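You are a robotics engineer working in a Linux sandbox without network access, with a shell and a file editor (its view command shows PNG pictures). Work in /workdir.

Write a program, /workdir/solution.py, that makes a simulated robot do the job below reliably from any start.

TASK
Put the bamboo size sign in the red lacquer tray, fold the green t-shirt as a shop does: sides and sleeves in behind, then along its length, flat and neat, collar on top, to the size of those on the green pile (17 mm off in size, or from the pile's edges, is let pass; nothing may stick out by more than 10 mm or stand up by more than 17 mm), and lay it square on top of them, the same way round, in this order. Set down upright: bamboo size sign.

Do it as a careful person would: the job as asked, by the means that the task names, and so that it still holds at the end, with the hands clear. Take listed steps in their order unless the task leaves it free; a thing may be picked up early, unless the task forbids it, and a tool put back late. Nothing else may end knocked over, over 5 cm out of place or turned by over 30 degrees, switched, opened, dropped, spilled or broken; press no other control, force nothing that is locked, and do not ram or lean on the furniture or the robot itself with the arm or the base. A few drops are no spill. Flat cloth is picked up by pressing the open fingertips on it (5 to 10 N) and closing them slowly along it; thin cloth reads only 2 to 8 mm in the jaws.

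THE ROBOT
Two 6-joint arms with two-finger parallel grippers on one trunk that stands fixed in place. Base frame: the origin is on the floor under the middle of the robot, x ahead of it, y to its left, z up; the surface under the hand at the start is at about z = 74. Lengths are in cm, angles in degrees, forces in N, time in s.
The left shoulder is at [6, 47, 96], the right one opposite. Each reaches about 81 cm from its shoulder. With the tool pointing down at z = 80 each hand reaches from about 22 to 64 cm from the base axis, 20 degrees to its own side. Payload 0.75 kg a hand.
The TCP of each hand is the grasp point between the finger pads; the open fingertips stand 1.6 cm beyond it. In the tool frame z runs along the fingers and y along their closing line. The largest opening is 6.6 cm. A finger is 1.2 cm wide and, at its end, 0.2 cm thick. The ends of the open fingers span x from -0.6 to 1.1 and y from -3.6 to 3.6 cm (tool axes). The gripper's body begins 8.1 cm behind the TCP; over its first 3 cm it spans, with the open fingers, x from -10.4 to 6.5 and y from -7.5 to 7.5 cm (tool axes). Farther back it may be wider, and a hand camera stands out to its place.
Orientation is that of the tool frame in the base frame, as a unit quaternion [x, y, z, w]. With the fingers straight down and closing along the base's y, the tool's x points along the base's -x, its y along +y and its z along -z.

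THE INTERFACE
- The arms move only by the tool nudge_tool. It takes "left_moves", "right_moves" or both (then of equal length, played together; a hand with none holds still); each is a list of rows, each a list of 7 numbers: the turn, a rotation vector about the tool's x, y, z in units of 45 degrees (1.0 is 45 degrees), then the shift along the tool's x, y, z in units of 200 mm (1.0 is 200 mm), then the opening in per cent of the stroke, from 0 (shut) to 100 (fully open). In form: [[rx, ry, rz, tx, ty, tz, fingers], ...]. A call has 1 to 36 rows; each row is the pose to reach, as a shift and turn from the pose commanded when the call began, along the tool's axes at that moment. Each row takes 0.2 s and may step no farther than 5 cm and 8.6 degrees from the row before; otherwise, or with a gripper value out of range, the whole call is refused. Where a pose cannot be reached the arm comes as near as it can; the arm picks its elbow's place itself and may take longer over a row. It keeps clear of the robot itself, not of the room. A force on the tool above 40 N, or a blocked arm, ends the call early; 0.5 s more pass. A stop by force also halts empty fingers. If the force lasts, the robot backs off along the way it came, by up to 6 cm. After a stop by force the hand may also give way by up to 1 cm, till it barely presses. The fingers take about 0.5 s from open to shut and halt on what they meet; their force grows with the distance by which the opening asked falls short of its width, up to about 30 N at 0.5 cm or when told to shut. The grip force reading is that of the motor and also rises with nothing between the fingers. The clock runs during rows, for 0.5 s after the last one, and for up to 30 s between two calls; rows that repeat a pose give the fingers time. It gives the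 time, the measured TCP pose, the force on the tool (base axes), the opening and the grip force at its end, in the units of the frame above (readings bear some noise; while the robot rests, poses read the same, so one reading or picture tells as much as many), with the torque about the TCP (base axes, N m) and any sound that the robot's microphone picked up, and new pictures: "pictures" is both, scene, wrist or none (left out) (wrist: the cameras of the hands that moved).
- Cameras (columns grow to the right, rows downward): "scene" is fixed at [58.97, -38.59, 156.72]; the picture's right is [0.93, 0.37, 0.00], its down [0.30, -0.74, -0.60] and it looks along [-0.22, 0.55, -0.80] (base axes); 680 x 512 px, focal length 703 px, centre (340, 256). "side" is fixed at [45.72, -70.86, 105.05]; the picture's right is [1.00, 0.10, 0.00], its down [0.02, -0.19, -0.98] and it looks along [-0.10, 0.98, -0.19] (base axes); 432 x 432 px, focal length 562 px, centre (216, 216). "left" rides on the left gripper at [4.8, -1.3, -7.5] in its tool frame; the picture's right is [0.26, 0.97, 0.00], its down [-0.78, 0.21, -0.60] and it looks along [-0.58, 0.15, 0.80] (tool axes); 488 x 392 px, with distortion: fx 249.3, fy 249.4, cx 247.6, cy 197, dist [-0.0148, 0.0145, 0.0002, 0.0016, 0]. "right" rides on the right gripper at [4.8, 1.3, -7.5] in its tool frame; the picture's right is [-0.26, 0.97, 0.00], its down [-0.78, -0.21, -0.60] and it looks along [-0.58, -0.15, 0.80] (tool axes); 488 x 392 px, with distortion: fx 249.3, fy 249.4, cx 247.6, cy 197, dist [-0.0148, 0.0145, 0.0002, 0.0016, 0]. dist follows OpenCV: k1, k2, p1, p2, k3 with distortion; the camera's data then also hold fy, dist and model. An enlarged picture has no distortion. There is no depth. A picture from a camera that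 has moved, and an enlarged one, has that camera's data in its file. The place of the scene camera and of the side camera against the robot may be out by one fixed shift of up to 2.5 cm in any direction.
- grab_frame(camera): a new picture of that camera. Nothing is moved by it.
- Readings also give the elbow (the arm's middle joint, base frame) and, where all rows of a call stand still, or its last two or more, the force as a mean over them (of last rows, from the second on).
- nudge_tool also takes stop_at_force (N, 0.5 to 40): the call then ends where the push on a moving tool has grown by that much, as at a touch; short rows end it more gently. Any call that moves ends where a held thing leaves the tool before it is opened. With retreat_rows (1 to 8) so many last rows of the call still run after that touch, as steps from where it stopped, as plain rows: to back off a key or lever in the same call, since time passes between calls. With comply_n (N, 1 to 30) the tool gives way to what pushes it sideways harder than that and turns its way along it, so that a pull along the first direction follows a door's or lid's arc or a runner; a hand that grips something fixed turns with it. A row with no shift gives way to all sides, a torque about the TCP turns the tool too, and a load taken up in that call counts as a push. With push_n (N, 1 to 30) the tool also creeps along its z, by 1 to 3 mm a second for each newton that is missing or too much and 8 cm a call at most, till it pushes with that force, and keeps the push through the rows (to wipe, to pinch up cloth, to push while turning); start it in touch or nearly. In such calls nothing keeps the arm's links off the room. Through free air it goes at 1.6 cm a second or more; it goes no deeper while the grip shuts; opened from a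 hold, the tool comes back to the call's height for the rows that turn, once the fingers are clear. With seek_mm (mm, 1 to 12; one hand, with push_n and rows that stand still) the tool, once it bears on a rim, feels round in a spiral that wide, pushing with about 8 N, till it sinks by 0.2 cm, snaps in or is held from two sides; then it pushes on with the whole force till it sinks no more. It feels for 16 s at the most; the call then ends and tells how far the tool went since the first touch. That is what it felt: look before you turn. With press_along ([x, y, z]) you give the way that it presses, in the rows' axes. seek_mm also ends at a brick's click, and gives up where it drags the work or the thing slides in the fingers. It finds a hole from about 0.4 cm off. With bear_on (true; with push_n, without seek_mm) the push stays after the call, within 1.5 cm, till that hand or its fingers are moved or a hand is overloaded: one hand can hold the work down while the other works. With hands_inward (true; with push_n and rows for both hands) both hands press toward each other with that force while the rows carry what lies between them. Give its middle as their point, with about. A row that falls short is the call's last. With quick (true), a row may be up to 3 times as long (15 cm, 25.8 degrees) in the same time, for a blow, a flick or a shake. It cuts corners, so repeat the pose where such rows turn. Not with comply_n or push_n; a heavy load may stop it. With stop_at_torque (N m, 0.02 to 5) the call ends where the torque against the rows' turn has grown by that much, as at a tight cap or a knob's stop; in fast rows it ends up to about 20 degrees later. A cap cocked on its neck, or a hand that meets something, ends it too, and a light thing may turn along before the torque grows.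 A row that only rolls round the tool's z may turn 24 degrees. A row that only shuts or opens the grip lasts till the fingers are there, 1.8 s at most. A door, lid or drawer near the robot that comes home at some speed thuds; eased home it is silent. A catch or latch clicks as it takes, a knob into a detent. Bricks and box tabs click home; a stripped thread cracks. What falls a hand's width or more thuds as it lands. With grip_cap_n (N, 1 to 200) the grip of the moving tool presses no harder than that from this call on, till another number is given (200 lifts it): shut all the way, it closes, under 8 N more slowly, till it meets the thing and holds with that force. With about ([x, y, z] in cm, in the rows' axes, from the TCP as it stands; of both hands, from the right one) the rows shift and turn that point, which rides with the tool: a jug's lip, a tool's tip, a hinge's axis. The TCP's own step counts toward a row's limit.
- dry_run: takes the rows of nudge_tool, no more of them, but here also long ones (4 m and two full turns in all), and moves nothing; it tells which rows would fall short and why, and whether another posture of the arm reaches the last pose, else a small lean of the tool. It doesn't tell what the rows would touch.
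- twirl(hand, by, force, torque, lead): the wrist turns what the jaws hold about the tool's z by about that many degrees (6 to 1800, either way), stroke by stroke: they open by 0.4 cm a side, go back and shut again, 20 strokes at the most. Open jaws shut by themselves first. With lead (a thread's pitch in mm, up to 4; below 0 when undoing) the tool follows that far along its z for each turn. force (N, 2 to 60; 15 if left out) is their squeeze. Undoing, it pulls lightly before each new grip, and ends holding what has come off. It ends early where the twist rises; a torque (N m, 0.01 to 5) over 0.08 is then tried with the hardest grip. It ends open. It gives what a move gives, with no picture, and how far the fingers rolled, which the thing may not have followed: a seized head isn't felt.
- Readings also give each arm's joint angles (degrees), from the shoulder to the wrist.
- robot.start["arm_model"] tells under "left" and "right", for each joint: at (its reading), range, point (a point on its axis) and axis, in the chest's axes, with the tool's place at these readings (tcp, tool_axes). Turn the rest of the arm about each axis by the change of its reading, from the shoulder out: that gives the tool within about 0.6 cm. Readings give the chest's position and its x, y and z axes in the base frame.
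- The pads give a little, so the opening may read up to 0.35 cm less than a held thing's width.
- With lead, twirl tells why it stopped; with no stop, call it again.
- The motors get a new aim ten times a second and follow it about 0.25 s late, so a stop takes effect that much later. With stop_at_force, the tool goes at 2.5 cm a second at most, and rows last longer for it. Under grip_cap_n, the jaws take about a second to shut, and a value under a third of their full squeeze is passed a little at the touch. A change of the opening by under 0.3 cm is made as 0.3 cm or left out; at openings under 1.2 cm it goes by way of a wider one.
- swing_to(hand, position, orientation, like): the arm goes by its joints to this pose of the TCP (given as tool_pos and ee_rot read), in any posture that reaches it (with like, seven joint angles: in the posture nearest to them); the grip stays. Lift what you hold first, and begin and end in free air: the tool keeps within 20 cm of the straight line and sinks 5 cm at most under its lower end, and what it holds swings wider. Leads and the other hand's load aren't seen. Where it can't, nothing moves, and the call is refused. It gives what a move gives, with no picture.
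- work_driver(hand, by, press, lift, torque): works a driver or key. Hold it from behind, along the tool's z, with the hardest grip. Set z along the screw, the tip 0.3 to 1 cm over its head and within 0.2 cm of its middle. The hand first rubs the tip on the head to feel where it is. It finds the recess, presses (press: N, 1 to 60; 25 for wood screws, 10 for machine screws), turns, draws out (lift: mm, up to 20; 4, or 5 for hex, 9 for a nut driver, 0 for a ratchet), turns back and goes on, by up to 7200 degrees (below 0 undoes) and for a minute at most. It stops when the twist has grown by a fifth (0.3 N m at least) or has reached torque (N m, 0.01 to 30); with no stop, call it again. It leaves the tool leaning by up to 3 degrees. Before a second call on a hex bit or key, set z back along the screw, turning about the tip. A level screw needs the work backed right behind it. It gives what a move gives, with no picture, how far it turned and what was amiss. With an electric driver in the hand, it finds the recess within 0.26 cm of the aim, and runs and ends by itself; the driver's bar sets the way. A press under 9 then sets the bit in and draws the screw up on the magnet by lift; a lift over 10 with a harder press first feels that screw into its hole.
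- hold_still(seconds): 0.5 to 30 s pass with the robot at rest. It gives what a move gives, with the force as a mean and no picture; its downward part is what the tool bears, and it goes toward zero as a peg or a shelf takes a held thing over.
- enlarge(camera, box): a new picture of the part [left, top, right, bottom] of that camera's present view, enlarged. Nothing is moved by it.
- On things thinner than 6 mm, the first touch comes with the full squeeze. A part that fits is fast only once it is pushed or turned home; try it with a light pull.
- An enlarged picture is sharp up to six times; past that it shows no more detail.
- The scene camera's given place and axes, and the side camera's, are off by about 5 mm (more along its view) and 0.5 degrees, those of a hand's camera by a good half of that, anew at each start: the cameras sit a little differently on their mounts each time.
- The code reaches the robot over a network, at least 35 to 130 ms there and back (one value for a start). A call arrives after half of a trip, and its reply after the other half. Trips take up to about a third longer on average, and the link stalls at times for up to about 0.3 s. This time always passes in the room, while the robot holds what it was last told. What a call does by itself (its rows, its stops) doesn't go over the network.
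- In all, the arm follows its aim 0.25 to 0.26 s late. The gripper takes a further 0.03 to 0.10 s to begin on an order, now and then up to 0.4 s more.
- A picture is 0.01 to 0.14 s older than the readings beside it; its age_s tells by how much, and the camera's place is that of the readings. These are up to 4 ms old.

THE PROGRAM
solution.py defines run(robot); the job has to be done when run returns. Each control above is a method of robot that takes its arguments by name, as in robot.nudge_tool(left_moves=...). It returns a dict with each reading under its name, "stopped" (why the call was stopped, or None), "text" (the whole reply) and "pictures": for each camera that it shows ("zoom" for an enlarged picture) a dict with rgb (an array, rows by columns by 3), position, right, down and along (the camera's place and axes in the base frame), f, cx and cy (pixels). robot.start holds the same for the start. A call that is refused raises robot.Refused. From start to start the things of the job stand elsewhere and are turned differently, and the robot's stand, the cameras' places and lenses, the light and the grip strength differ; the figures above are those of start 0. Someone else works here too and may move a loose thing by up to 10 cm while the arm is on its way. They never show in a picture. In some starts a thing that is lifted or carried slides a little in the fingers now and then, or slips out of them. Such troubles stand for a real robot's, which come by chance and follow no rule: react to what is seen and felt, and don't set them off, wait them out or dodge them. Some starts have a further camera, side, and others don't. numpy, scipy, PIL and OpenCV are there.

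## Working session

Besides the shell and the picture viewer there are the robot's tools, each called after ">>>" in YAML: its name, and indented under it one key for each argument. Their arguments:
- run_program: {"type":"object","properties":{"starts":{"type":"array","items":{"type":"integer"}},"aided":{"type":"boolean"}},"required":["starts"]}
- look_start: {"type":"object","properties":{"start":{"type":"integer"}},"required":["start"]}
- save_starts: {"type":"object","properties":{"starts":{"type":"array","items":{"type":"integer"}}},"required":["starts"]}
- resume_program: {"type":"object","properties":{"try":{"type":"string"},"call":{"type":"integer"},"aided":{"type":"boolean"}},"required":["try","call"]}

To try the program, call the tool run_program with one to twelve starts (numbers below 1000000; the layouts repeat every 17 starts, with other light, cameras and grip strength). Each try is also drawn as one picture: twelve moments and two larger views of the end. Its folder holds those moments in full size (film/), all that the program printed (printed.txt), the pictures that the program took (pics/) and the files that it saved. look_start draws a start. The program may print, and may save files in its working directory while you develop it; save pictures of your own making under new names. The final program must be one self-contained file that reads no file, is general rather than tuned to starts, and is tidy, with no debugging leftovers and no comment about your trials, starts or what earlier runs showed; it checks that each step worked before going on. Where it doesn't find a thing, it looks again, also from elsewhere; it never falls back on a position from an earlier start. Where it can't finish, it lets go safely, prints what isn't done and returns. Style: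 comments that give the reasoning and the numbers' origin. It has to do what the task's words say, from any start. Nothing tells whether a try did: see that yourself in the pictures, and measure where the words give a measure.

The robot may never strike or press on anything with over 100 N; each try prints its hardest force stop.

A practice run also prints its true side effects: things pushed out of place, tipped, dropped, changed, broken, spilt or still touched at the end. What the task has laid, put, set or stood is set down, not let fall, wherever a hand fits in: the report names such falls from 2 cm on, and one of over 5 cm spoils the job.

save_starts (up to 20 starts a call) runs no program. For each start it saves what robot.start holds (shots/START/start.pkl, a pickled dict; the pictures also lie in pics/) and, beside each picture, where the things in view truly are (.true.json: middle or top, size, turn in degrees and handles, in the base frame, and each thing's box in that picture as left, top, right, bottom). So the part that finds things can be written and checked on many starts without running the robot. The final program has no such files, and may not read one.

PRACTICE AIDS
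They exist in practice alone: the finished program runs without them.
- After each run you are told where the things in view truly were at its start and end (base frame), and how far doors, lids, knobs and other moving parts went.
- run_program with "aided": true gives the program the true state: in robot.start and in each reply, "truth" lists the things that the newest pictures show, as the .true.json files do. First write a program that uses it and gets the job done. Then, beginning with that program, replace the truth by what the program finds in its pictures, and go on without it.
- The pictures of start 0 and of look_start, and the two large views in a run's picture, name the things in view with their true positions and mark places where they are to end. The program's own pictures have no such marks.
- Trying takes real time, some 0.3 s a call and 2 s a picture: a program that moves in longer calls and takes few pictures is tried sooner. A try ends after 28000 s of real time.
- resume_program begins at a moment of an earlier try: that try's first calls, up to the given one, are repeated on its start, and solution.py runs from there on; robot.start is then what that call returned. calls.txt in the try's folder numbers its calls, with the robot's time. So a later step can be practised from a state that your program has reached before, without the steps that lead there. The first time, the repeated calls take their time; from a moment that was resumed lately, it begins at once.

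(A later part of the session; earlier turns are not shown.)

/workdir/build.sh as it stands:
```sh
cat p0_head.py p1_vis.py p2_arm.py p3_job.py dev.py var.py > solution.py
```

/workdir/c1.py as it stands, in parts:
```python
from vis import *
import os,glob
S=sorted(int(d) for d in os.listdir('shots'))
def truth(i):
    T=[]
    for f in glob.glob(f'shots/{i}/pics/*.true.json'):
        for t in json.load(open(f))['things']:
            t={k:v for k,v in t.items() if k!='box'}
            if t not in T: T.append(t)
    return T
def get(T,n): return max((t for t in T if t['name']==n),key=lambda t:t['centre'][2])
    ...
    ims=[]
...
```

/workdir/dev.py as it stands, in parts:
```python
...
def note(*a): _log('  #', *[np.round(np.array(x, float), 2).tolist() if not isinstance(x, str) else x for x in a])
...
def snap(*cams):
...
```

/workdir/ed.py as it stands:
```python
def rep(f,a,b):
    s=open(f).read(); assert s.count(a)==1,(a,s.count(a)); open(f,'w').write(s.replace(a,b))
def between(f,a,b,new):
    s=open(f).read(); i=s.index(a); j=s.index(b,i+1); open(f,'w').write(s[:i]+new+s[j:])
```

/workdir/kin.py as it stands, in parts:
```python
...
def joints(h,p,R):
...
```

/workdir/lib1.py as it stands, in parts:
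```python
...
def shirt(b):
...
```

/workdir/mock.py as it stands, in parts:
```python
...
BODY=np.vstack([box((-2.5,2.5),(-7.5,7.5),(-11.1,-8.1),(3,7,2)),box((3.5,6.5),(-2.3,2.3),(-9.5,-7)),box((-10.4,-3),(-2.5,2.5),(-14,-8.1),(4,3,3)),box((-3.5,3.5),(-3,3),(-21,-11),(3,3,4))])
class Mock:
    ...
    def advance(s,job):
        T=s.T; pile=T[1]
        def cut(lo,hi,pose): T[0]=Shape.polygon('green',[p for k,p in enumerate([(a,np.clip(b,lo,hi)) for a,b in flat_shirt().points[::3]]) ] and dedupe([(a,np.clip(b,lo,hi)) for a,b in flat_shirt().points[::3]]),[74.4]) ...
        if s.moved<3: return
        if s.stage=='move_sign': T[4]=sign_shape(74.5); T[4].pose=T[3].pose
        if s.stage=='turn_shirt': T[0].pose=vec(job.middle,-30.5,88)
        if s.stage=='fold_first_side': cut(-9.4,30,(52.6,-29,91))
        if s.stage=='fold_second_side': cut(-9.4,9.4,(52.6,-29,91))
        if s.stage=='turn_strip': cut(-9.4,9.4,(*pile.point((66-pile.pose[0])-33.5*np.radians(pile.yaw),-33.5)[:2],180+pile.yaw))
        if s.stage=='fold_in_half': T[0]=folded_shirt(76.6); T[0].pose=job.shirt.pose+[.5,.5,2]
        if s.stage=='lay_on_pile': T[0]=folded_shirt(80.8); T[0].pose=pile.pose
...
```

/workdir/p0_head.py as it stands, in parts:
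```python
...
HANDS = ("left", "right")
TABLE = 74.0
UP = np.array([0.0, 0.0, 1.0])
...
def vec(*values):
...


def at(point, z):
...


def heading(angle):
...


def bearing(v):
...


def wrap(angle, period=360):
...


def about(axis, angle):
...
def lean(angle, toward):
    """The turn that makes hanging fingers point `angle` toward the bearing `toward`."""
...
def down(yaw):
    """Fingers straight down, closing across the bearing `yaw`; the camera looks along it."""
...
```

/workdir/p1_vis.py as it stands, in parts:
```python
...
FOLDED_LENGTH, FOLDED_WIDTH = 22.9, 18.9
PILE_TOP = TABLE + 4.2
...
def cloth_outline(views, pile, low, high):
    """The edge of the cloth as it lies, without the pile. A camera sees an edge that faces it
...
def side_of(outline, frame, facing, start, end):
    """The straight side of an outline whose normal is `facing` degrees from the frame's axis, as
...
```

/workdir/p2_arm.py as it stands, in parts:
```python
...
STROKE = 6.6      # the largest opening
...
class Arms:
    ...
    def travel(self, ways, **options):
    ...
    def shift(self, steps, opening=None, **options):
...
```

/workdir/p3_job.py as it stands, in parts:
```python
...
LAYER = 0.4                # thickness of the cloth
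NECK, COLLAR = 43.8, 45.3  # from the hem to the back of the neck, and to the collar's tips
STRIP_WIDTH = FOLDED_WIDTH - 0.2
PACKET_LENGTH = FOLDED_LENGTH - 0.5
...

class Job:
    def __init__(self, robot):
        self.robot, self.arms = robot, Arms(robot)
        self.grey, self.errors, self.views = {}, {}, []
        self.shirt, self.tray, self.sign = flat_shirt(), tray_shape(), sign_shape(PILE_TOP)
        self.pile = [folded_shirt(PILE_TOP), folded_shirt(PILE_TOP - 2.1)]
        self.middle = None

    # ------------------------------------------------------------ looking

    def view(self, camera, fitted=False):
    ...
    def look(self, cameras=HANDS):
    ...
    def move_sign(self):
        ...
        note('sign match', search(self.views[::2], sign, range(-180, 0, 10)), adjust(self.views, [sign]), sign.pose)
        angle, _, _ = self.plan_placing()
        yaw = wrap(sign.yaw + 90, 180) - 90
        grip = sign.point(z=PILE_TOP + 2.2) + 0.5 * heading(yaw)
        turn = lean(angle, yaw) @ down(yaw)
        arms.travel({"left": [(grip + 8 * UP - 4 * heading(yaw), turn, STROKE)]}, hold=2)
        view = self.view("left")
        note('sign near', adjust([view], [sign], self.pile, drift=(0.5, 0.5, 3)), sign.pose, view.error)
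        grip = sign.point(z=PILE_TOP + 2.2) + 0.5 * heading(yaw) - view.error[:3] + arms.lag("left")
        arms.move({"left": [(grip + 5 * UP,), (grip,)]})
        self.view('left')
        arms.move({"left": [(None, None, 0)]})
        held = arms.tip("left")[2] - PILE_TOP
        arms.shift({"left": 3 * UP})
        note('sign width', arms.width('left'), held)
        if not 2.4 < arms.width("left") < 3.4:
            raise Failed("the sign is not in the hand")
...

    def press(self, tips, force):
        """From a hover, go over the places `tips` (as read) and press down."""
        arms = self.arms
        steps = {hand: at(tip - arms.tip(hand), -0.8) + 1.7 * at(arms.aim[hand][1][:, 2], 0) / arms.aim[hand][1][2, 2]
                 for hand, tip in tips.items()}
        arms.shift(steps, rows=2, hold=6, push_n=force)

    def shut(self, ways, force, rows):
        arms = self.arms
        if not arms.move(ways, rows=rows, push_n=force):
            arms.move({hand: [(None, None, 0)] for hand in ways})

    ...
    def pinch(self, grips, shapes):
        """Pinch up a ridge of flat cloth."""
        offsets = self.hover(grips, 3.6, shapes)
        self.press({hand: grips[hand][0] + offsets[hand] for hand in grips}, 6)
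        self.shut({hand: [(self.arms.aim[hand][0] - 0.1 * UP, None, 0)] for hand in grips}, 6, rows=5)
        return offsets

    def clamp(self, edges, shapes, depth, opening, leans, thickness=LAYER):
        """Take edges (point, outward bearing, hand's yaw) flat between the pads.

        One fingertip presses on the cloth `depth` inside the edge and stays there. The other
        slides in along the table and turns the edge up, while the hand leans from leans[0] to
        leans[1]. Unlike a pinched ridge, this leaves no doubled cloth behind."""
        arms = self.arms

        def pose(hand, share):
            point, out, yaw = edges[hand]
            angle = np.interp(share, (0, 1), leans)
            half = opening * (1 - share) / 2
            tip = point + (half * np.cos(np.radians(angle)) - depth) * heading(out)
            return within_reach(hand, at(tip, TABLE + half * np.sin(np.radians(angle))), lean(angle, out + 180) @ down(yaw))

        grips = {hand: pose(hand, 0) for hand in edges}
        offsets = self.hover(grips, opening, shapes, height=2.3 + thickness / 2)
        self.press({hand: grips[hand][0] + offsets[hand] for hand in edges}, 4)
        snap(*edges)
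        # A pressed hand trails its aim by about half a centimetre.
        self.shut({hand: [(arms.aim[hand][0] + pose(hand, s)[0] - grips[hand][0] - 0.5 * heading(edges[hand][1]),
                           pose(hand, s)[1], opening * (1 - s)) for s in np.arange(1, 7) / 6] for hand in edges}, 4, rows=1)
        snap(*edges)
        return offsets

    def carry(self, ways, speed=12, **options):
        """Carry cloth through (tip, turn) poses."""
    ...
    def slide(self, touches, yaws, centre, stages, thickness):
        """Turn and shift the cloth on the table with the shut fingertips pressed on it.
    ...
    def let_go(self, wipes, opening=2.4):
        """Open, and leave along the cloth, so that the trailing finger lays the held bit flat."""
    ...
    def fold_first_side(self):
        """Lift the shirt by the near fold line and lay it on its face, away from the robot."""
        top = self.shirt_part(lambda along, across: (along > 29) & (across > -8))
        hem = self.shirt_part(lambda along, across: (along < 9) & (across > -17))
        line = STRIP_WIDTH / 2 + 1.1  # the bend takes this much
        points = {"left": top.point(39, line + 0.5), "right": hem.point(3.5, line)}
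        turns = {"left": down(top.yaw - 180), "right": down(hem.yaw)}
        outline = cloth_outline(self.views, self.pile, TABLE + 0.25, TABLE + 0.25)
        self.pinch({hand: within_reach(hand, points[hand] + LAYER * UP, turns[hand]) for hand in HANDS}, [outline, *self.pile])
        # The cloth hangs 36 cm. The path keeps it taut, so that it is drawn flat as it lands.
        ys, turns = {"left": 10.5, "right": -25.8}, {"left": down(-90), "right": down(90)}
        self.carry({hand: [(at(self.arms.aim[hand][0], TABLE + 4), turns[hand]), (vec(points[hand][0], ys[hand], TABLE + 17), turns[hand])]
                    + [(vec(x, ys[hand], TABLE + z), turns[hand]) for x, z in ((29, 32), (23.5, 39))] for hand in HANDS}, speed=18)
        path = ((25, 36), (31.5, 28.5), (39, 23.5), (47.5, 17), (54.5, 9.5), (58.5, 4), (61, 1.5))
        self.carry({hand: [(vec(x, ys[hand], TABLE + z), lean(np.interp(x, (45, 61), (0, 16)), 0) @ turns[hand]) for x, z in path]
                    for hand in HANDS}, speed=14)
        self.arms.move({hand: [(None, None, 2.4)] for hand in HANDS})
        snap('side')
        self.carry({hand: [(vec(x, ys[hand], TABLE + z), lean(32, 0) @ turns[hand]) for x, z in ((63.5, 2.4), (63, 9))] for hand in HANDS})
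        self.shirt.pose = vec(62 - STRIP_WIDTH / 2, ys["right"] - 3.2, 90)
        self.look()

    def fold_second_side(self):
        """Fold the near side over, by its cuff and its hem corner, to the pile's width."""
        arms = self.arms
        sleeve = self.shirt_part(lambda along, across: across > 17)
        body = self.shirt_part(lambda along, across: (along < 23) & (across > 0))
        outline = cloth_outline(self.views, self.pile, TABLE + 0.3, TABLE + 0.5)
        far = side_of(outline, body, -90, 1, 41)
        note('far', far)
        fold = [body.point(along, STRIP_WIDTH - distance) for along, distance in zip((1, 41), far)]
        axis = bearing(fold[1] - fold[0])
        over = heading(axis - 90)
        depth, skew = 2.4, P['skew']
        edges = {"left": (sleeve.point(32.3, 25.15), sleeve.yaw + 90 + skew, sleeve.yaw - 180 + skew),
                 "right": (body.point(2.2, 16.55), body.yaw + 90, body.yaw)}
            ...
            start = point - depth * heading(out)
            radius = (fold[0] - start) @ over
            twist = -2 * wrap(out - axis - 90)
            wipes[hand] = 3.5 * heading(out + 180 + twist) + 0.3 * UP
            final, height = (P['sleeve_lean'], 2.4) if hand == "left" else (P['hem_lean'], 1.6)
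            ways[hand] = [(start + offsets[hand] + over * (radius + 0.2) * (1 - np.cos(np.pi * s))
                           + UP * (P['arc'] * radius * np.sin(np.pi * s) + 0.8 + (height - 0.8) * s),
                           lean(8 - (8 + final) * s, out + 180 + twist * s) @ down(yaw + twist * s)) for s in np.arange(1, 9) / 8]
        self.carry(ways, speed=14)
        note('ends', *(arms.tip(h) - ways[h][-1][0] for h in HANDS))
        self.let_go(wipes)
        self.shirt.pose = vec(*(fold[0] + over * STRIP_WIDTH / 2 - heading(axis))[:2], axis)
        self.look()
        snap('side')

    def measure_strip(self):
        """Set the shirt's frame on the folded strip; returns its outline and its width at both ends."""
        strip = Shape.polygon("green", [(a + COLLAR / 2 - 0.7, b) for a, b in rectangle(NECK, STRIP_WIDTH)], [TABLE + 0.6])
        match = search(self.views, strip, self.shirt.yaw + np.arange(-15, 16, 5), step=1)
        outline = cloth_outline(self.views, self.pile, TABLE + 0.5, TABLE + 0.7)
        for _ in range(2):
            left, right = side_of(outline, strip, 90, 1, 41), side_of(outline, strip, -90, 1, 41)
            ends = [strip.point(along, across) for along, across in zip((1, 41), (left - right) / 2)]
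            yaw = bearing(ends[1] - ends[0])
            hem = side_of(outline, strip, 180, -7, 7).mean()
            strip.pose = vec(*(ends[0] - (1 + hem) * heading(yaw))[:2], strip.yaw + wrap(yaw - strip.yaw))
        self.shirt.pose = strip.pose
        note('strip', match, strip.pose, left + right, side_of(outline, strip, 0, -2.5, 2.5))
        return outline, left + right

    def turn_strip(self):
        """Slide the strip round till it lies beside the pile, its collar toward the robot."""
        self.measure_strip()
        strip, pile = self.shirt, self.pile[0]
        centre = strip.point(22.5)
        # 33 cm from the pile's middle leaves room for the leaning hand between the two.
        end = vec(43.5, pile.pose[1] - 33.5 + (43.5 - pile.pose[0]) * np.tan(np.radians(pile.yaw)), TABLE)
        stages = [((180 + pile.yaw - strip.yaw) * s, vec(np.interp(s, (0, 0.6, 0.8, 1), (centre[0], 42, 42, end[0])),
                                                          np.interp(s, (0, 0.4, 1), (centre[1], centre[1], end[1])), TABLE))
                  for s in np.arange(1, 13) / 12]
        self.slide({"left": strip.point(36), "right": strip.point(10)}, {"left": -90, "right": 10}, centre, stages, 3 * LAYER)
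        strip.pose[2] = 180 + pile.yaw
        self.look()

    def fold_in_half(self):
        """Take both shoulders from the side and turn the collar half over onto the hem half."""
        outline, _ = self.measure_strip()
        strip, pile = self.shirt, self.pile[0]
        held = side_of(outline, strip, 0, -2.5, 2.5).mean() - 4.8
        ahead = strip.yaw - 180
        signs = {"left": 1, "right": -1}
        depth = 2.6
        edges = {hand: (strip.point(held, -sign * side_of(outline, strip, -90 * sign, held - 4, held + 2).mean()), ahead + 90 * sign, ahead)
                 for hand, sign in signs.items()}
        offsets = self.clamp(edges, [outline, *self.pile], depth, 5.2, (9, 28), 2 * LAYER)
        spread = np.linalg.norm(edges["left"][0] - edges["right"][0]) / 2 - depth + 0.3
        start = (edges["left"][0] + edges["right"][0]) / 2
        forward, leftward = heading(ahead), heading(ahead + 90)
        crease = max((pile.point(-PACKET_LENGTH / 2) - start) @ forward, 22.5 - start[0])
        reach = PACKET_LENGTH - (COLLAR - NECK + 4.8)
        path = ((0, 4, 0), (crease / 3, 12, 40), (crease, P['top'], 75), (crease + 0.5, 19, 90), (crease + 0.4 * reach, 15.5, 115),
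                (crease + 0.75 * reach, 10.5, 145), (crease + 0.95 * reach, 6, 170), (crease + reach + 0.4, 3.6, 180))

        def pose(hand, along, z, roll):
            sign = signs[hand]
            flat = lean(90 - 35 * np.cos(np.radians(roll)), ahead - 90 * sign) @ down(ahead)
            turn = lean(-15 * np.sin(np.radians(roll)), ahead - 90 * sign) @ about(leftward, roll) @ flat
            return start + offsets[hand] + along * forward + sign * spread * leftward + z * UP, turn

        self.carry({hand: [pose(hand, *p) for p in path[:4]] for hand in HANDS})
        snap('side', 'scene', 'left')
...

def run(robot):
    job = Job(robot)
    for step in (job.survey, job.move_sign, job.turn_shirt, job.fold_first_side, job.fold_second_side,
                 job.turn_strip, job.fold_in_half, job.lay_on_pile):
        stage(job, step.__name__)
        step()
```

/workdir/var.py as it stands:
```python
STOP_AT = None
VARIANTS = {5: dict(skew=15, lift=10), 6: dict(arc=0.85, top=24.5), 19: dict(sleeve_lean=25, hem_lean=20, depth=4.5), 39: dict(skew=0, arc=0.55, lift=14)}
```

```bash
cd /workdir && python3 - <<'EOF'
from ed import *
J='p3_job.py'
between(J,"STRIP_WIDTH = FOLDED_WIDTH","\n\nclass Job","""STRIP_WIDTH = FOLDED_WIDTH - 0.4
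HEM_WIDTH = STRIP_WIDTH - 0.6  # the lower half is a little narrower, so that it stays hidden
P = dict(skew=15, arc=0.6, hem_lean=45, hem_more=1.3, sleeve_more=-0.4, sleeve_z=2.0, hem_z=1.4, top=27, scoop=(14, 28), depth=4, end_lean=42, short=1.0)
""")
between(J,"    def press(self","    def shut(self",'''    def press(self, tips, force):
        """From a hover, go over the places `tips` (as read) and press down."""
        arms = self.arms
        # The last 1.2 cm are crept along the fingers, which may lean.
        steps = {hand: at(tip - arms.tip(hand), -1.8) + 1.2 * at(arms.aim[hand][1][:, 2], 0) / arms.aim[hand][1][2, 2]
                 for hand, tip in tips.items()}
        arms.shift(steps, rows=2, hold=3 + force, push_n=force)

''')
rep(J,"for hand in grips}, 6)\n","for hand in grips}, 7)\n")
rep(J,"for hand in grips}, 6, rows=5)","for hand in grips}, 7, rows=5)")
rep(J,"(point, outward bearing, hand's yaw)","(point, outward bearing, hand's turn)")
rep(J,"point, out, yaw = edges[hand]\n","point, out, turn = edges[hand]\n")
rep(J,"lean(angle, out + 180) @ down(yaw))\n","lean(angle, out + 180) @ turn)\n")
between(J,"        # A pressed hand trails","        snap(*edges)\n        return",'''        # The arm trails its wrist's motion by half a centimetre; as the hand leans more, the wrist goes outward.
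        lag = 0.4 if leans[1] > leans[0] else -0.5
        self.shut({hand: [(arms.aim[hand][0] + pose(hand, s)[0] - grips[hand][0] + lag * heading(edges[hand][1]),
                           pose(hand, s)[1], opening * (1 - s)) for s in np.arange(1, 7) / 6] for hand in edges}, 4, rows=1)
''')
rep(J,"""        line = STRIP_WIDTH / 2 + 1.1  # the bend takes this much
        points = {"left": top.point(39, line + 0.5), "right": hem.point(3.5, line)}""","""        # The folded edge comes to lie 1.25 and 0.6 cm inside the pinches: the bend takes this much.
        points = {"left": top.point(39, STRIP_WIDTH / 2 + 1.25), "right": hem.point(3.5, HEM_WIDTH / 2 + 0.6)}""")
rep(J,'{"left": 10.5, "right": -25.8}','{"left": 11, "right": -25.8}')
between(J,"        outline = cloth_outline(self.views, self.pile, TABLE + 0.3, TABLE + 0.5)","        self.carry(ways, speed=14)\n        note('ends'",'''        outline = cloth_outline(self.views, self.pile, TABLE + 0.3, TABLE + 0.4)
        far = side_of(cloth_outline(self.views, self.pile, TABLE + 0.6, TABLE + 1.1), body, -90, 1, 41)
        note('far', far)
        fold = [body.point(along, across) for along, across in zip((1, 41), vec(HEM_WIDTH, STRIP_WIDTH) - far)]
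        axis = bearing(fold[1] - fold[0])
        over = heading(axis - 90)
        depth, skew = 2.4, P['skew']
        edges = {"left": (sleeve.point(32.3, 25.15), sleeve.yaw + 90 + skew, down(sleeve.yaw - 180 + skew)),
                 "right": (body.point(2.2, 16.55), body.yaw + 90, down(body.yaw))}
        offsets = self.clamp(edges, [outline, *self.pile], depth, 4.6, (8, 8))
        ways, wipes = {}, {}
        for hand, (point, out, turn) in edges.items():
            start = point - depth * heading(out)
            radius = (fold[0] - start) @ over
            twist = -2 * wrap(out - axis - 90)
            wipes[hand] = 3.5 * heading(out + 180 + twist) + 0.3 * UP
            final, height, more = (35, P['sleeve_z'], P['sleeve_more']) if hand == "left" else (P['hem_lean'], P['hem_z'], P['hem_more'])
            ways[hand] = [(start + offsets[hand] + over * (radius + more / 2) * (1 - np.cos(np.pi * s))
                           + UP * (P['arc'] * radius * np.sin(np.pi * s) + 0.8 + (height - 0.8) * s),
                           about(UP, twist * s) @ lean(8 - (8 + final) * s, out + 180) @ turn) for s in np.arange(1, 9) / 8]
''')
rep(J,", left + right, side_of(outline, strip, 0, -2.5, 2.5))",", left + right)")
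rep(J,"cloth_outline(self.views, self.pile, TABLE + 0.5, TABLE + 0.7)","cloth_outline(self.views, self.pile, TABLE + 0.4, TABLE + 1.0)")
between(J,"    def turn_strip","\n\ndef run(",'''    def turn_strip(self):
        """Slide the strip round till it lies between the arms, its collar toward the robot."""
        self.measure_strip()
        strip = self.shirt
        centre = strip.point(22.5)
        stages = [((180 - strip.yaw) * s, vec(np.interp(s, (0, 0.6, 1), (centre[0], 42, 42)),
                                              np.interp(s, (0, 0.4, 1), (centre[1], centre[1], 0.5)), TABLE))
                  for s in np.arange(1, 13) / 12]
        self.slide({"left": strip.point(36, 3), "right": strip.point(9, -6)}, {"left": -90, "right": 10}, centre, stages, 3 * LAYER)
        strip.pose[2] = 180
        self.look()

    def fold_in_half(self):
        """Take both hem corners from the side and turn the hem half over onto the sleeves."""
        outline, _ = self.measure_strip()
        strip = self.shirt
        held, depth = 3.2, 2.6
        ahead = wrap(strip.yaw - 180)
        signs = {"left": 1, "right": -1}
        base = lean(24, ahead) @ down(strip.yaw)  # the lean brings the hem within reach
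        edges = {hand: (strip.point(held, -sign * side_of(outline, strip, -90 * sign, held - 2, held + 12)[0]), ahead + 90 * sign, base)
                 for hand, sign in signs.items()}
        # The wrists are wound up first, since the fold takes half a turn of their roll.
        self.arms.travel({hand: [(vec(x, sign * y, z), down(sign * yaw)) for x, y, z, yaw in ((40, 27, 110, 0), (48, 19, 98, 100))]
                          for hand, sign in signs.items()})
        offsets = self.clamp(edges, [outline, *self.pile], depth, 5.2, (9, 22), 2 * LAYER)
        spread = np.linalg.norm(edges["left"][0] - edges["right"][0]) / 2 - depth + 0.5
        start = (edges["left"][0] + edges["right"][0]) / 2
        back, leftward = heading(strip.yaw), heading(ahead + 90)
        crease = start[0] - 52.5
        reach = 22.6 - held - P['short']
        path = ((1.5, 4, 10), (crease / 2, 14, 45), (crease, P['top'], 75), (crease + 0.5, 21, 90), (crease + 0.4 * reach, 17, 115),
                (crease + 0.75 * reach, 11.5, 145), (crease + 0.95 * reach, 6.5, 170), (crease + reach + 0.4, 3.4, 180))

        def pose(hand, along, z, roll):
            sign = signs[hand]
            flat = lean(90 - 35 * np.cos(np.radians(roll)), ahead - 90 * sign) @ base
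            turn = lean(-20 * np.sin(np.radians(roll)), ahead - 90 * sign) @ about(leftward, -roll) @ flat
            return start + offsets[hand] + along * back + sign * spread * leftward + z * UP, turn

        self.carry({hand: [pose(hand, *p) for p in path[:4]] for hand in HANDS})
        snap('side', 'scene')
        self.carry({hand: [pose(hand, *p) for p in path[4:]] for hand in HANDS})
        snap('scene')
        self.let_go({hand: 3.8 * sign * leftward + 2.0 * UP for hand, sign in signs.items()})
        self.shirt.pose = vec(*(start + (crease + 12) * back)[:2], strip.yaw)
        note('packet aim', self.shirt.pose)
        self.look()
        snap('side')

    def measure_packet(self):
        """Set the shirt's frame on the middle of the packet's open end; returns its outline and size."""
        packet = self.shirt
        outline = cloth_outline(self.views, self.pile, TABLE + 0.6, TABLE + 2.0)
        for _ in range(2):
            left, right = side_of(outline, packet, 90, -8, 7), side_of(outline, packet, -90, -8, 7)
            crease, neck = side_of(outline, packet, 180, -7, 7), side_of(outline, packet, 0, -2.5, 2.5).mean()
            slant = np.degrees((np.diff(left - right)[0] / 15 + np.diff(crease)[0] / 14) / 3)
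            packet.pose = vec(*packet.point((neck - crease.mean()) / 2, (left - right).mean() / 2)[:2], packet.yaw + slant)
        size = vec(neck + crease.mean(), (left + right).mean())
        note('packet', packet.pose, size, left, right, crease)
        return outline, size

    def lay_on_pile(self):
        """Lift the packet by its open end, and lay it over onto the pile: crease first, face up."""
        arms, pile, packet = self.arms, self.pile[0], self.shirt
        outline, (length, _) = self.measure_packet()
        depth = P['depth']
        self.clamp({"left": (packet.point(length / 2), packet.yaw, down(packet.yaw + 90))}, [outline, *self.pile],
                   depth, STROKE, P['scoop'], 3 * LAYER)
        radius = length - depth
        crease = 0.3 - (length + COLLAR - NECK) / 2
        upright = down(pile.yaw - 90)
        self.carry({"left": [(packet.point(length / 2 - depth - back, 0, TABLE + z), lean(angle, packet.yaw + 180) @ down(packet.yaw + 90))
                             for back, z, angle in ((0.5, 4, 45), (4, 12, 35), (10, radius + 2, 10))]
                    + [(packet.point(length / 2 - depth - 10, 0, PILE_TOP + radius + 3), upright)]})
        snap('side', 'right')
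        self.carry({"left": [(pile.point(crease + 3, 0, PILE_TOP + radius + 3) + self.offset, upright)]})
        snap('side', 'right')
        way = [(pile.point(crease, 0, PILE_TOP + radius + 1.5), upright)]
        way[0][0][0] = max(way[0][0][0], 19.5)
        for angle in range(10, 91, 16):
            s, c = np.sin(np.radians(angle)), np.cos(np.radians(angle))
            way.append((pile.point(crease + (radius + 0.3) * s - 2 * c, 0, PILE_TOP + 1.7 * s + (radius - 1.5) * c),
                        lean(min(angle, P['end_lean']), pile.yaw + 180) @ upright))
        self.carry({"left": [(tip + self.offset, turn) for tip, turn in way]}, speed=8)
        note('end', arms.tip('left') - way[-1][0] - self.offset)
        snap('scene', 'right')
        self.let_go({"left": 5 * heading(pile.yaw) + 0.8 * UP}, opening=2.6)
        self.look((*HANDS, "scene"))
        snap('side')
''')
rep(J,"        grip = sign.point(z=PILE_TOP + 2.2) + 0.5 * heading(yaw) - view.error[:3]","        self.offset = -view.error[:3]\n        grip = sign.point(z=PILE_TOP + 2.2) + 0.5 * heading(yaw) - view.error[:3]")
M='mock.py'
rep(M,"cut(-9.4,9.4,(*pile.point((66-pile.pose[0])-33.5*np.radians(pile.yaw),-33.5)[:2],180+pile.yaw))","cut(-9.4,9.4,(65,0,179))")
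EOF
echo "STOP_AT = None
VARIANTS = {}" > var.py; sh build.sh; python3 mock.py q 0 8 10 15 16 14
```

```text
0 sim time 129 {'move_sign l wall': 1.3, 'fold_second_side l platform': 0.3, 'turn_strip hands': 1.2, 'turn_strip r sing': 0.2, 'turn_strip r table': -1.4, 'fold_in_half l j6': -11.7, 'fold_in_half l table': 1.8, 'fold_in_half l pile': -0.4, 'fold_in_half r jump': 0.1, 'fold_in_half r j6': -13.1, 'fold_in_half r table': 1.8}
8 sim time 128 {'turn_shirt r platform': 1.3, 'fold_second_side l platform': 0.3, 'fold_second_side r wall': 1.4, 'turn_strip hands': 1.2, 'turn_strip r sing': 0.2, 'turn_strip r table': -1.4, 'turn_strip r wall': -1.0, 'fold_in_half l j6': -11.8, 'fold_in_half l table': 1.8, 'fold_in_half l pile': 0.1, 'fold_in_half r jump': 0.2, 'fold_in_half r j6': -13.0, 'fold_in_half r table': 1.8}
10 sim time 128 {'fold_second_side l platform': 0.3, 'turn_strip hands': 1.1, 'turn_strip r sing': 0.2, 'turn_strip r table': -1.4, 'fold_in_half l j6': -11.8, 'fold_in_half l table': 1.8, 'fold_in_half l pile': -1.3, 'fold_in_half r jump': 0.3, 'fold_in_half r j6': -13.0, 'fold_in_half r table': 1.8}
15 sim time 128 {'fold_second_side l platform': 0.3, 'turn_strip hands': 1.1, 'turn_strip r sing': 0.2, 'turn_strip r table': -1.4, 'fold_in_half l j6': -11.8, 'fold_in_half l table': 1.8, 'fold_in_half l pile': -0.9, 'fold_in_half r jump': 0.1, 'fold_in_half r j6': -13.0, 'fold_in_half r table': 1.8}
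16 sim time 128 {'fold_second_side l platform': 0.3, 'turn_strip hands': 1.1, 'turn_strip r sing': 0.2, 'turn_strip r table': -1.4, 'fold_in_half l j6': -11.8, 'fold_in_half l table': 1.8, 'fold_in_half l pile': -0.4, 'fold_in_half r jump': 0.3, 'fold_in_half r j6': -12.9, 'fold_in_half r table': 1.8}
14 sim time 128 {'fold_second_side l platform': 0.3, 'turn_strip hands': 1.2, 'turn_strip r sing': 0.2, 'turn_strip r table': -1.4, 'fold_in_half l j6': -11.8, 'fold_in_half l table': 1.8, 'fold_in_half l pile': -0.9, 'fold_in_half r jump': 0.1, 'fold_in_half r j6': -13.0, 'fold_in_half r table': 1.8}
```

```bash
cd /workdir && J=fold_in_halfl python3 mock.py q 0 | awk 'NR%3==1' | cut -c1-100; python3 -c "
from c1 import *
print([j['range'] for j in start(0)['arm_model']['left']['joints']] if 'joints' in start(0)['arm_model']['left'] else start(0)['arm_model']['left'].keys())"
```

```text
[-21.  89.  70.  -0. 109.  51.] [ 32.8  36.6 114.8] [-0. -0. -1.]
[-29.  76.  62.   0. 104. -11.] [ 38.2  29.4 111.2] [ 0.  0. -1.]
[-32.  63.  56.  -0.  97. -72.] [ 43.2  23.8 105.2] [-0.  0. -1.]
[ -34.   48.   46.   -0.   92. -134.] [48. 19. 98.] [-0. -0. -1.]
[ -35.   33.   42.    1.   59. -194.] [58.1 11.4 87.6] [ 0.31 -0.2  -0.93]
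[ -37.   20.   35.    9.   48. -221.] [61.5  8.8 79.4] [ 0.43 -0.17 -0.89]
[ -36.   18.   38.    9.   44. -222.] [61.4  9.2 76.2] [ 0.43 -0.17 -0.89]
[ -36.   18.   39.   10.   42. -222.] [61.2  9.5 75.3] [ 0.43 -0.17 -0.89]
[ -36.   18.   39.   10.   42. -222.] [61.2  9.5 75.3] [ 0.43 -0.17 -0.89]
[ -35.   14.   36.    7.   41. -220.] [62.   9.1 73.7] [ 0.43 -0.21 -0.88]
[ -35.   13.   35.   -1.   39. -216.] [62.   7.8 73.5] [ 0.4  -0.29 -0.87]
[ -33.   19.   49.  -24.   25. -197.] [61.4  7.2 74.7] [ 0.42 -0.47 -0.78]
[ -28.   24.   66. -109.   27. -116.] [60.3  7.3 78. ] [ 0.46 -0.74 -0.48]
[ -29.   32.   77. -131.   36.  -77.] [58.6  7.3 84. ] [ 0.53 -0.79 -0.31]
[ -28.   37.   83. -133.   47.  -60.] [56.7  7.4 90.2] [ 0.49 -0.86 -0.14]
[ -25.   42.   82. -121.   57.  -59.] [54.5  7.5 96.7] [ 0.33 -0.94 -0.02]
[ -22.   40.   76. -111.   68.  -56.] [52.9  7.5 99. ] [ 0.13 -0.99  0.05]
[ -21.   28.   65. -101.   82.  -48.] [50.9  7.6 94. ] [-0.13 -0.99  0.06]
[-22.  24.  59. -88.  92. -37.] [45.8  7.8 91. ] [-0.42 -0.91 -0.02]
[-25.  25.  60. -74.  92. -19.] [40.9  7.9 86.9] [-0.58 -0.79 -0.21]
[-28.  29.  69. -66.  83.   1.] [37.5  8.  83. ] [-0.57 -0.72 -0.39]
[-31.  32.  81. -67.  69.  23.] [35.   8.1 79. ] [-0.47 -0.72 -0.51]
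[-29.  35.  88. -69.  66.  33.] [34.4 10.1 78.4] [-0.43 -0.73 -0.52]
[-26.  43.  92. -65.  69.  29.] [34.5 12.3 83.1] [-0.43 -0.73 -0.52]
[-24.  59.  90. -47.  80.  25.] [33.8 18.  92.6] [-0.47 -0.58 -0.67]
[-20.  86.  77. -10. 107.  54.] [ 31.7  33.8 110.2] [-0.19 -0.1  -0.98]
[-18.  93.  72.   0. 112.  72.] [ 31.  39. 116.] [-0.  0. -1.]
dict_keys(['at', 'range', 'point', 'axis', 'slides', 'tcp', 'tool_axes'])
```

```bash
cd /workdir && python3 - <<'EOF'
from ed import *
J='p3_job.py'
between(J,"        held, depth = 3.2, 2.6","        self.carry({hand: [pose(hand, *p) for p in path[:4]]",'''        held, depth, skew = 2.4, 2.7, P['hem_skew']
        ahead = wrap(strip.yaw - 180)
        back, leftward = heading(strip.yaw), heading(ahead + 90)
        signs = {"left": 1, "right": -1}
        # The hands take the edges aslant and lean forward, for the sake of their reach and their roll.
        edges = {hand: (strip.point(held, -sign * side_of(outline, strip, -90 * sign, held - 1, held + 12)[0]), ahead + sign * (90 - skew),
                        lean(26, ahead - sign * skew) @ down(ahead - sign * skew)) for hand, sign in signs.items()}
        offsets = self.clamp(edges, [outline, *self.pile], depth, 5.2, (9, 22), 2 * LAYER)
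        start = strip.point(held + depth * np.sin(np.radians(skew)))
        crease = start[0] - 52
        reach = 19.1 - P['short']
        path = ((1.5, 4, 10), (crease / 2, 14, 45), (crease, P['top'], 75), (crease + 0.5, 21, 90), (crease + 0.4 * reach, 17, 115),
                (crease + 0.75 * reach, 11.5, 145), (crease + 0.95 * reach, 6.5, 165), (crease + reach + 0.4, 3.4, P['roll']))

        def pose(hand, along, z, roll):
            point, out, turn = edges[hand]
            flat = lean(90 - 45 * np.cos(np.radians(roll)), out + 180) @ turn
            turn = lean(-15 * np.sin(np.radians(roll)), ahead - 90 * signs[hand]) @ about(leftward, -roll) @ flat
            return point - depth * heading(out) + offsets[hand] + along * back + 0.5 * signs[hand] * leftward + z * UP, turn

''')
rep(J,"top=27,","top=26.7, hem_skew=28, roll=170,")
rep(J,"""(0, 0.6, 1), (centre[0], 42, 42)),""","""(0, 0.6, 1), (centre[0], 42, min(42, self.middle - 2.5))),""")
rep(J,"(centre[1], centre[1], 0.5))","(centre[1], centre[1], -1))")
rep(J,'strip.point(36, 3), "right": strip.point(9, -6)}','strip.point(34, 3), "right": strip.point(11, -4)}')
rep('mock.py',"(65,0,179)","(min(65,job.middle+20),-1,179)")
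EOF
sh build.sh; python3 mock.py q 0 8 10 15 16 14;  J=fold_in_halfl python3 mock.py q 0 | awk 'NR%3==1' | cut -c1-100
```

```text
0 sim time 126 {'move_sign l wall': 1.3, 'fold_second_side l platform': 0.3, 'turn_strip hands': 0.9, 'fold_in_half l j6': -3.4, 'fold_in_half l pile': 0.6, 'fold_in_half r j6': -3.9}
8 sim time 125 {'turn_shirt r platform': 1.3, 'fold_second_side l platform': 0.3, 'fold_second_side r wall': 1.4, 'turn_strip hands': 1.6, 'turn_strip l platform': 1.2, 'turn_strip r wall': 0.7, 'fold_in_half l j6': -3.4, 'fold_in_half l pile': 0.6, 'fold_in_half r j6': -3.9}
10 sim time 125 {'fold_second_side l platform': 0.3, 'turn_strip hands': 0.9, 'fold_in_half l j6': -3.4, 'fold_in_half l pile': -0.4, 'fold_in_half r j6': -3.9}
15 sim time 125 {'fold_second_side l platform': 0.3, 'turn_strip hands': 0.9, 'fold_in_half l j6': -3.4, 'fold_in_half l pile': 0.1, 'fold_in_half r j6': -3.9}
16 sim time 126 {'fold_second_side l platform': 0.3, 'turn_strip hands': 0.9, 'fold_in_half l j6': -3.3, 'fold_in_half l pile': 0.6, 'fold_in_half r j6': -3.9}
14 sim time 125 {'fold_second_side l platform': 0.3, 'turn_strip hands': 1.3, 'fold_in_half l j6': -3.2, 'fold_in_half l pile': 0.3, 'fold_in_half r j6': -3.9}
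[-21.  87.  75.  -4. 100.  60.] [ 35.4  34.6 111.4] [ 0.02 -0.07 -1.  ]
[-27.  61.  70. -10.  67.  31.] [48.6 21.2 97.8] [ 0.15 -0.26 -0.95]
[-33.  23.  32.  -9.  52.  -1.] [61.7  7.8 84.1] [ 0.33 -0.36 -0.87]
[-33.  17.  35. -10.  44.   0.] [61.7  7.8 77.1] [ 0.33 -0.36 -0.87]
[-32.  18.  40. -11.  40.   2.] [61.3  8.8 75.3] [ 0.33 -0.36 -0.87]
[-32.  18.  40. -11.  40.   2.] [61.3  8.8 75.3] [ 0.33 -0.36 -0.87]
[-32.  18.  40. -11.  40.   2.] [61.3  8.8 75.3] [ 0.33 -0.36 -0.87]
[-32.  14.  38. -19.  37.   8.] [61.7  7.7 73.7] [ 0.32 -0.43 -0.84]
[-31.  13.  37. -29.  38.  14.] [61.1  6.6 73.4] [ 0.27 -0.52 -0.81]
[-27.  18.  46. -53.  41.  32.] [59.6  6.6 76.6] [ 0.2  -0.69 -0.7 ]
[-27.  28.  60. -72.  38.  58.] [58.   6.7 82. ] [ 0.24 -0.78 -0.58]
[-28.  38.  72. -88.  35.  88.] [56.4  6.7 88. ] [ 0.33 -0.82 -0.47]
[-26.  44.  74. -87.  44.  95.] [54.4  6.8 94.4] [ 0.24 -0.89 -0.39]
[-25.  49.  72. -83.  53.  98.] [ 52.3   6.9 100.7] [ 0.14 -0.94 -0.32]
[-23.  39.  66. -83.  64. 113.] [51.8  6.9 95. ] [-0.03 -0.96 -0.29]
[-24.  38.  68. -78.  72. 126.] [46.8  7.  92. ] [-0.23 -0.91 -0.34]
[-27.  38.  73. -70.  72. 141.] [41.9  7.2 88.2] [-0.35 -0.83 -0.44]
[-31.  41.  83. -66.  63. 159.] [37.5  7.4 83.8] [-0.34 -0.75 -0.57]
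[-35.  42.  94. -74.  50. 181.] [34.5  7.5 79. ] [-0.24 -0.74 -0.63]
[-34.  43.  99. -77.  49. 188.] [33.9  9.4 78.4] [-0.22 -0.74 -0.64]
[-31.  52. 102. -71.  52. 182.] [34.  11.7 83.1] [-0.22 -0.74 -0.64]
[-28.  74. 108. -51.  54. 147.] [33.4 17.4 92.6] [-0.1  -0.65 -0.75]
[-21.  96.  86.  -9.  94.  81.] [ 31.6  33.6 110.2] [ 0.04 -0.18 -0.98]
[-18.  93.  72.   0. 112.  72.] [ 31.  39. 116.] [-0.  0. -1.]
```

```bash
cd /workdir && python3 - <<'EOF'
from mock import *
print(start(0)['arm_model']['left']['range'])
for skew,tilt in ((28,26),(38,26),(28,32),(38,32)):
  for roll in (145,160):
    o=f'{skew} {tilt} {roll}'
    for inw in (125,135,145):
        R=about(vec(0,1,0),-roll)@lean(inw,270-skew)@lean(tilt,-skew)@down(-skew)
        t=vec(34,5.5,77.4); j=kin.joints('left',t-1.6*R[:,2],R); c=9
        for w in (0,2,4):
            b=t-1.6*R[:,2]+BODY@R.T+w*vec(0,.85,.55); c=min(c,np.maximum(19.5-b[:,1],b[:,2]-78.2).min())
        o+=f' | {inw}: j6 {j[5]%360:.0f} z {R[:,2].round(2)} clear {c:.1f}'
    print(o)
EOF
```

```text
[[-175.0, 175.0], [-104.0, 70.0], [0.0, 0.0], [2.0, 178.0], [-175.0, 175.0], [-105.0, 126.0], [-175.0, 175.0]]
28 26 145 | 125: j6 180 z [-0.33 -0.86 -0.4 ] clear -0.9 | 135: j6 164 z [-0.44 -0.77 -0.47] clear -0.0 | 145: j6 150 z [-0.54 -0.66 -0.52] clear 1.3
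28 26 160 | 125: j6 196 z [-0.22 -0.86 -0.47] clear -0.9 | 135: j6 177 z [-0.3  -0.77 -0.57] clear 0.1 | 145: j6 160 z [-0.39 -0.66 -0.64] clear 1.7
38 26 145 | 125: j6 178 z [-0.21 -0.85 -0.48] clear -0.0 | 135: j6 159 z [-0.33 -0.77 -0.55] clear 0.6 | 145: j6 144 z [-0.45 -0.68 -0.59] clear 1.0
38 26 160 | 125: j6 198 z [-0.07 -0.85 -0.52] clear -0.4 | 135: j6 176 z [-0.17 -0.77 -0.61] clear 0.9 | 145: j6 155 z [-0.28 -0.68 -0.68] clear 1.7
28 32 145 | 125: j6 179 z [-0.4  -0.86 -0.32] clear -1.5 | 135: j6 165 z [-0.5  -0.78 -0.38] clear -0.7 | 145: j6 151 z [-0.59 -0.68 -0.43] clear 0.5
28 32 160 | 125: j6 194 z [-0.3  -0.86 -0.41] clear -1.2 | 135: j6 177 z [-0.38 -0.78 -0.5 ] clear -0.3 | 145: j6 161 z [-0.46 -0.68 -0.57] clear 1.0
38 32 145 | 125: j6 178 z [-0.27 -0.87 -0.4 ] clear -0.9 | 135: j6 162 z [-0.38 -0.8  -0.46] clear 0.3 | 145: j6 147 z [-0.5  -0.71 -0.5 ] clear 1.0
38 32 160 | 125: j6 196 z [-0.16 -0.87 -0.46] clear -0.9 | 135: j6 177 z [-0.25 -0.8  -0.55] clear 0.1 | 145: j6 158 z [-0.35 -0.71 -0.61] clear 1.3
```

```bash
cd /workdir && python3 - <<'EOF'
from ed import *
J='p3_job.py'
rep(J,"""            flat = lean(90 - 45 * np.cos(np.radians(roll)), out + 180) @ turn
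            turn = lean(-15 * np.sin(np.radians(roll)), ahead - 90 * signs[hand]) @ about(leftward, -roll) @ flat
""","""            turn = about(leftward, -roll) @ lean(np.interp(roll, (0, 90, 160), (40, 90, 144)), out + 180) @ turn
""")
rep(J,"17, 115),","17, 110),")
rep(J,"11.5, 145), (crease + 0.95 * reach, 6.5, 165), (crease + reach + 0.4, 3.4, P['roll']))","11.5, 135), (crease + 0.95 * reach, 6.5, 152), (crease + reach + 0.4, P['drop'], 160))")
rep(J,"hem_skew=28, roll=170,","hem_skew=35, drop=3.2, wipe_up=0.8,")
rep(J,"lean(26, ahead","lean(28, ahead")
rep(J,"self.let_go({hand: 3.8 * sign * leftward + 2.0 * UP for","self.let_go({hand: 3.3 * sign * leftward + 1.5 * back + P['wipe_up'] * UP for")
rep(J,"P = dict(skew=15,","P = dict(skew=20,")
EOF
cat > var.py <<'EOF'
STOP_AT = None
VARIANTS = {5: dict(sleeve_more=-1.2, arc=0.5, drop=2.8), 6: dict(arc=0.75, depth=3.2, scoop=(10, 22)), 19: dict(sleeve_z=1.6, hem_z=1.2, hem_more=2.0, end_lean=50), 39: dict(skew=10, sleeve_more=0.4, wipe_up=0.2)}
EOF
sh build.sh; python3 mock.py q 0 8 10 15 16 19
```

```text
0 sim time 126 {'move_sign l wall': 1.3, 'fold_second_side l platform': 0.3, 'turn_strip hands': 0.9, 'fold_in_half l table': 1.6, 'fold_in_half l pile': 1.0, 'fold_in_half r j6': 1.7}
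8 sim time 125 {'turn_shirt r platform': 1.3, 'fold_second_side l platform': 0.3, 'fold_second_side r wall': 1.4, 'turn_strip hands': 1.6, 'turn_strip l platform': 1.2, 'turn_strip r wall': 0.7, 'fold_in_half l pile': 1.0, 'fold_in_half r j6': 1.6}
10 sim time 125 {'fold_second_side l platform': 0.3, 'turn_strip hands': 0.9, 'fold_in_half l table': 1.6, 'fold_in_half l pile': 0.1, 'fold_in_half r j6': 1.7}
15 sim time 125 {'fold_second_side l platform': 0.3, 'turn_strip hands': 0.9, 'fold_in_half l pile': 0.2, 'fold_in_half r j6': 1.6}
16 sim time 126 {'fold_second_side l platform': 0.3, 'turn_strip hands': 0.9, 'fold_in_half l table': 1.6, 'fold_in_half l pile': 1.0, 'fold_in_half r j6': 1.7}
19 sim time 126 {'fold_second_side l platform': 0.3, 'turn_strip hands': 0.9, 'fold_in_half l pile': 1.2, 'fold_in_half r j6': 1.6, 'lay_on_pile l j5': 0.8}
```

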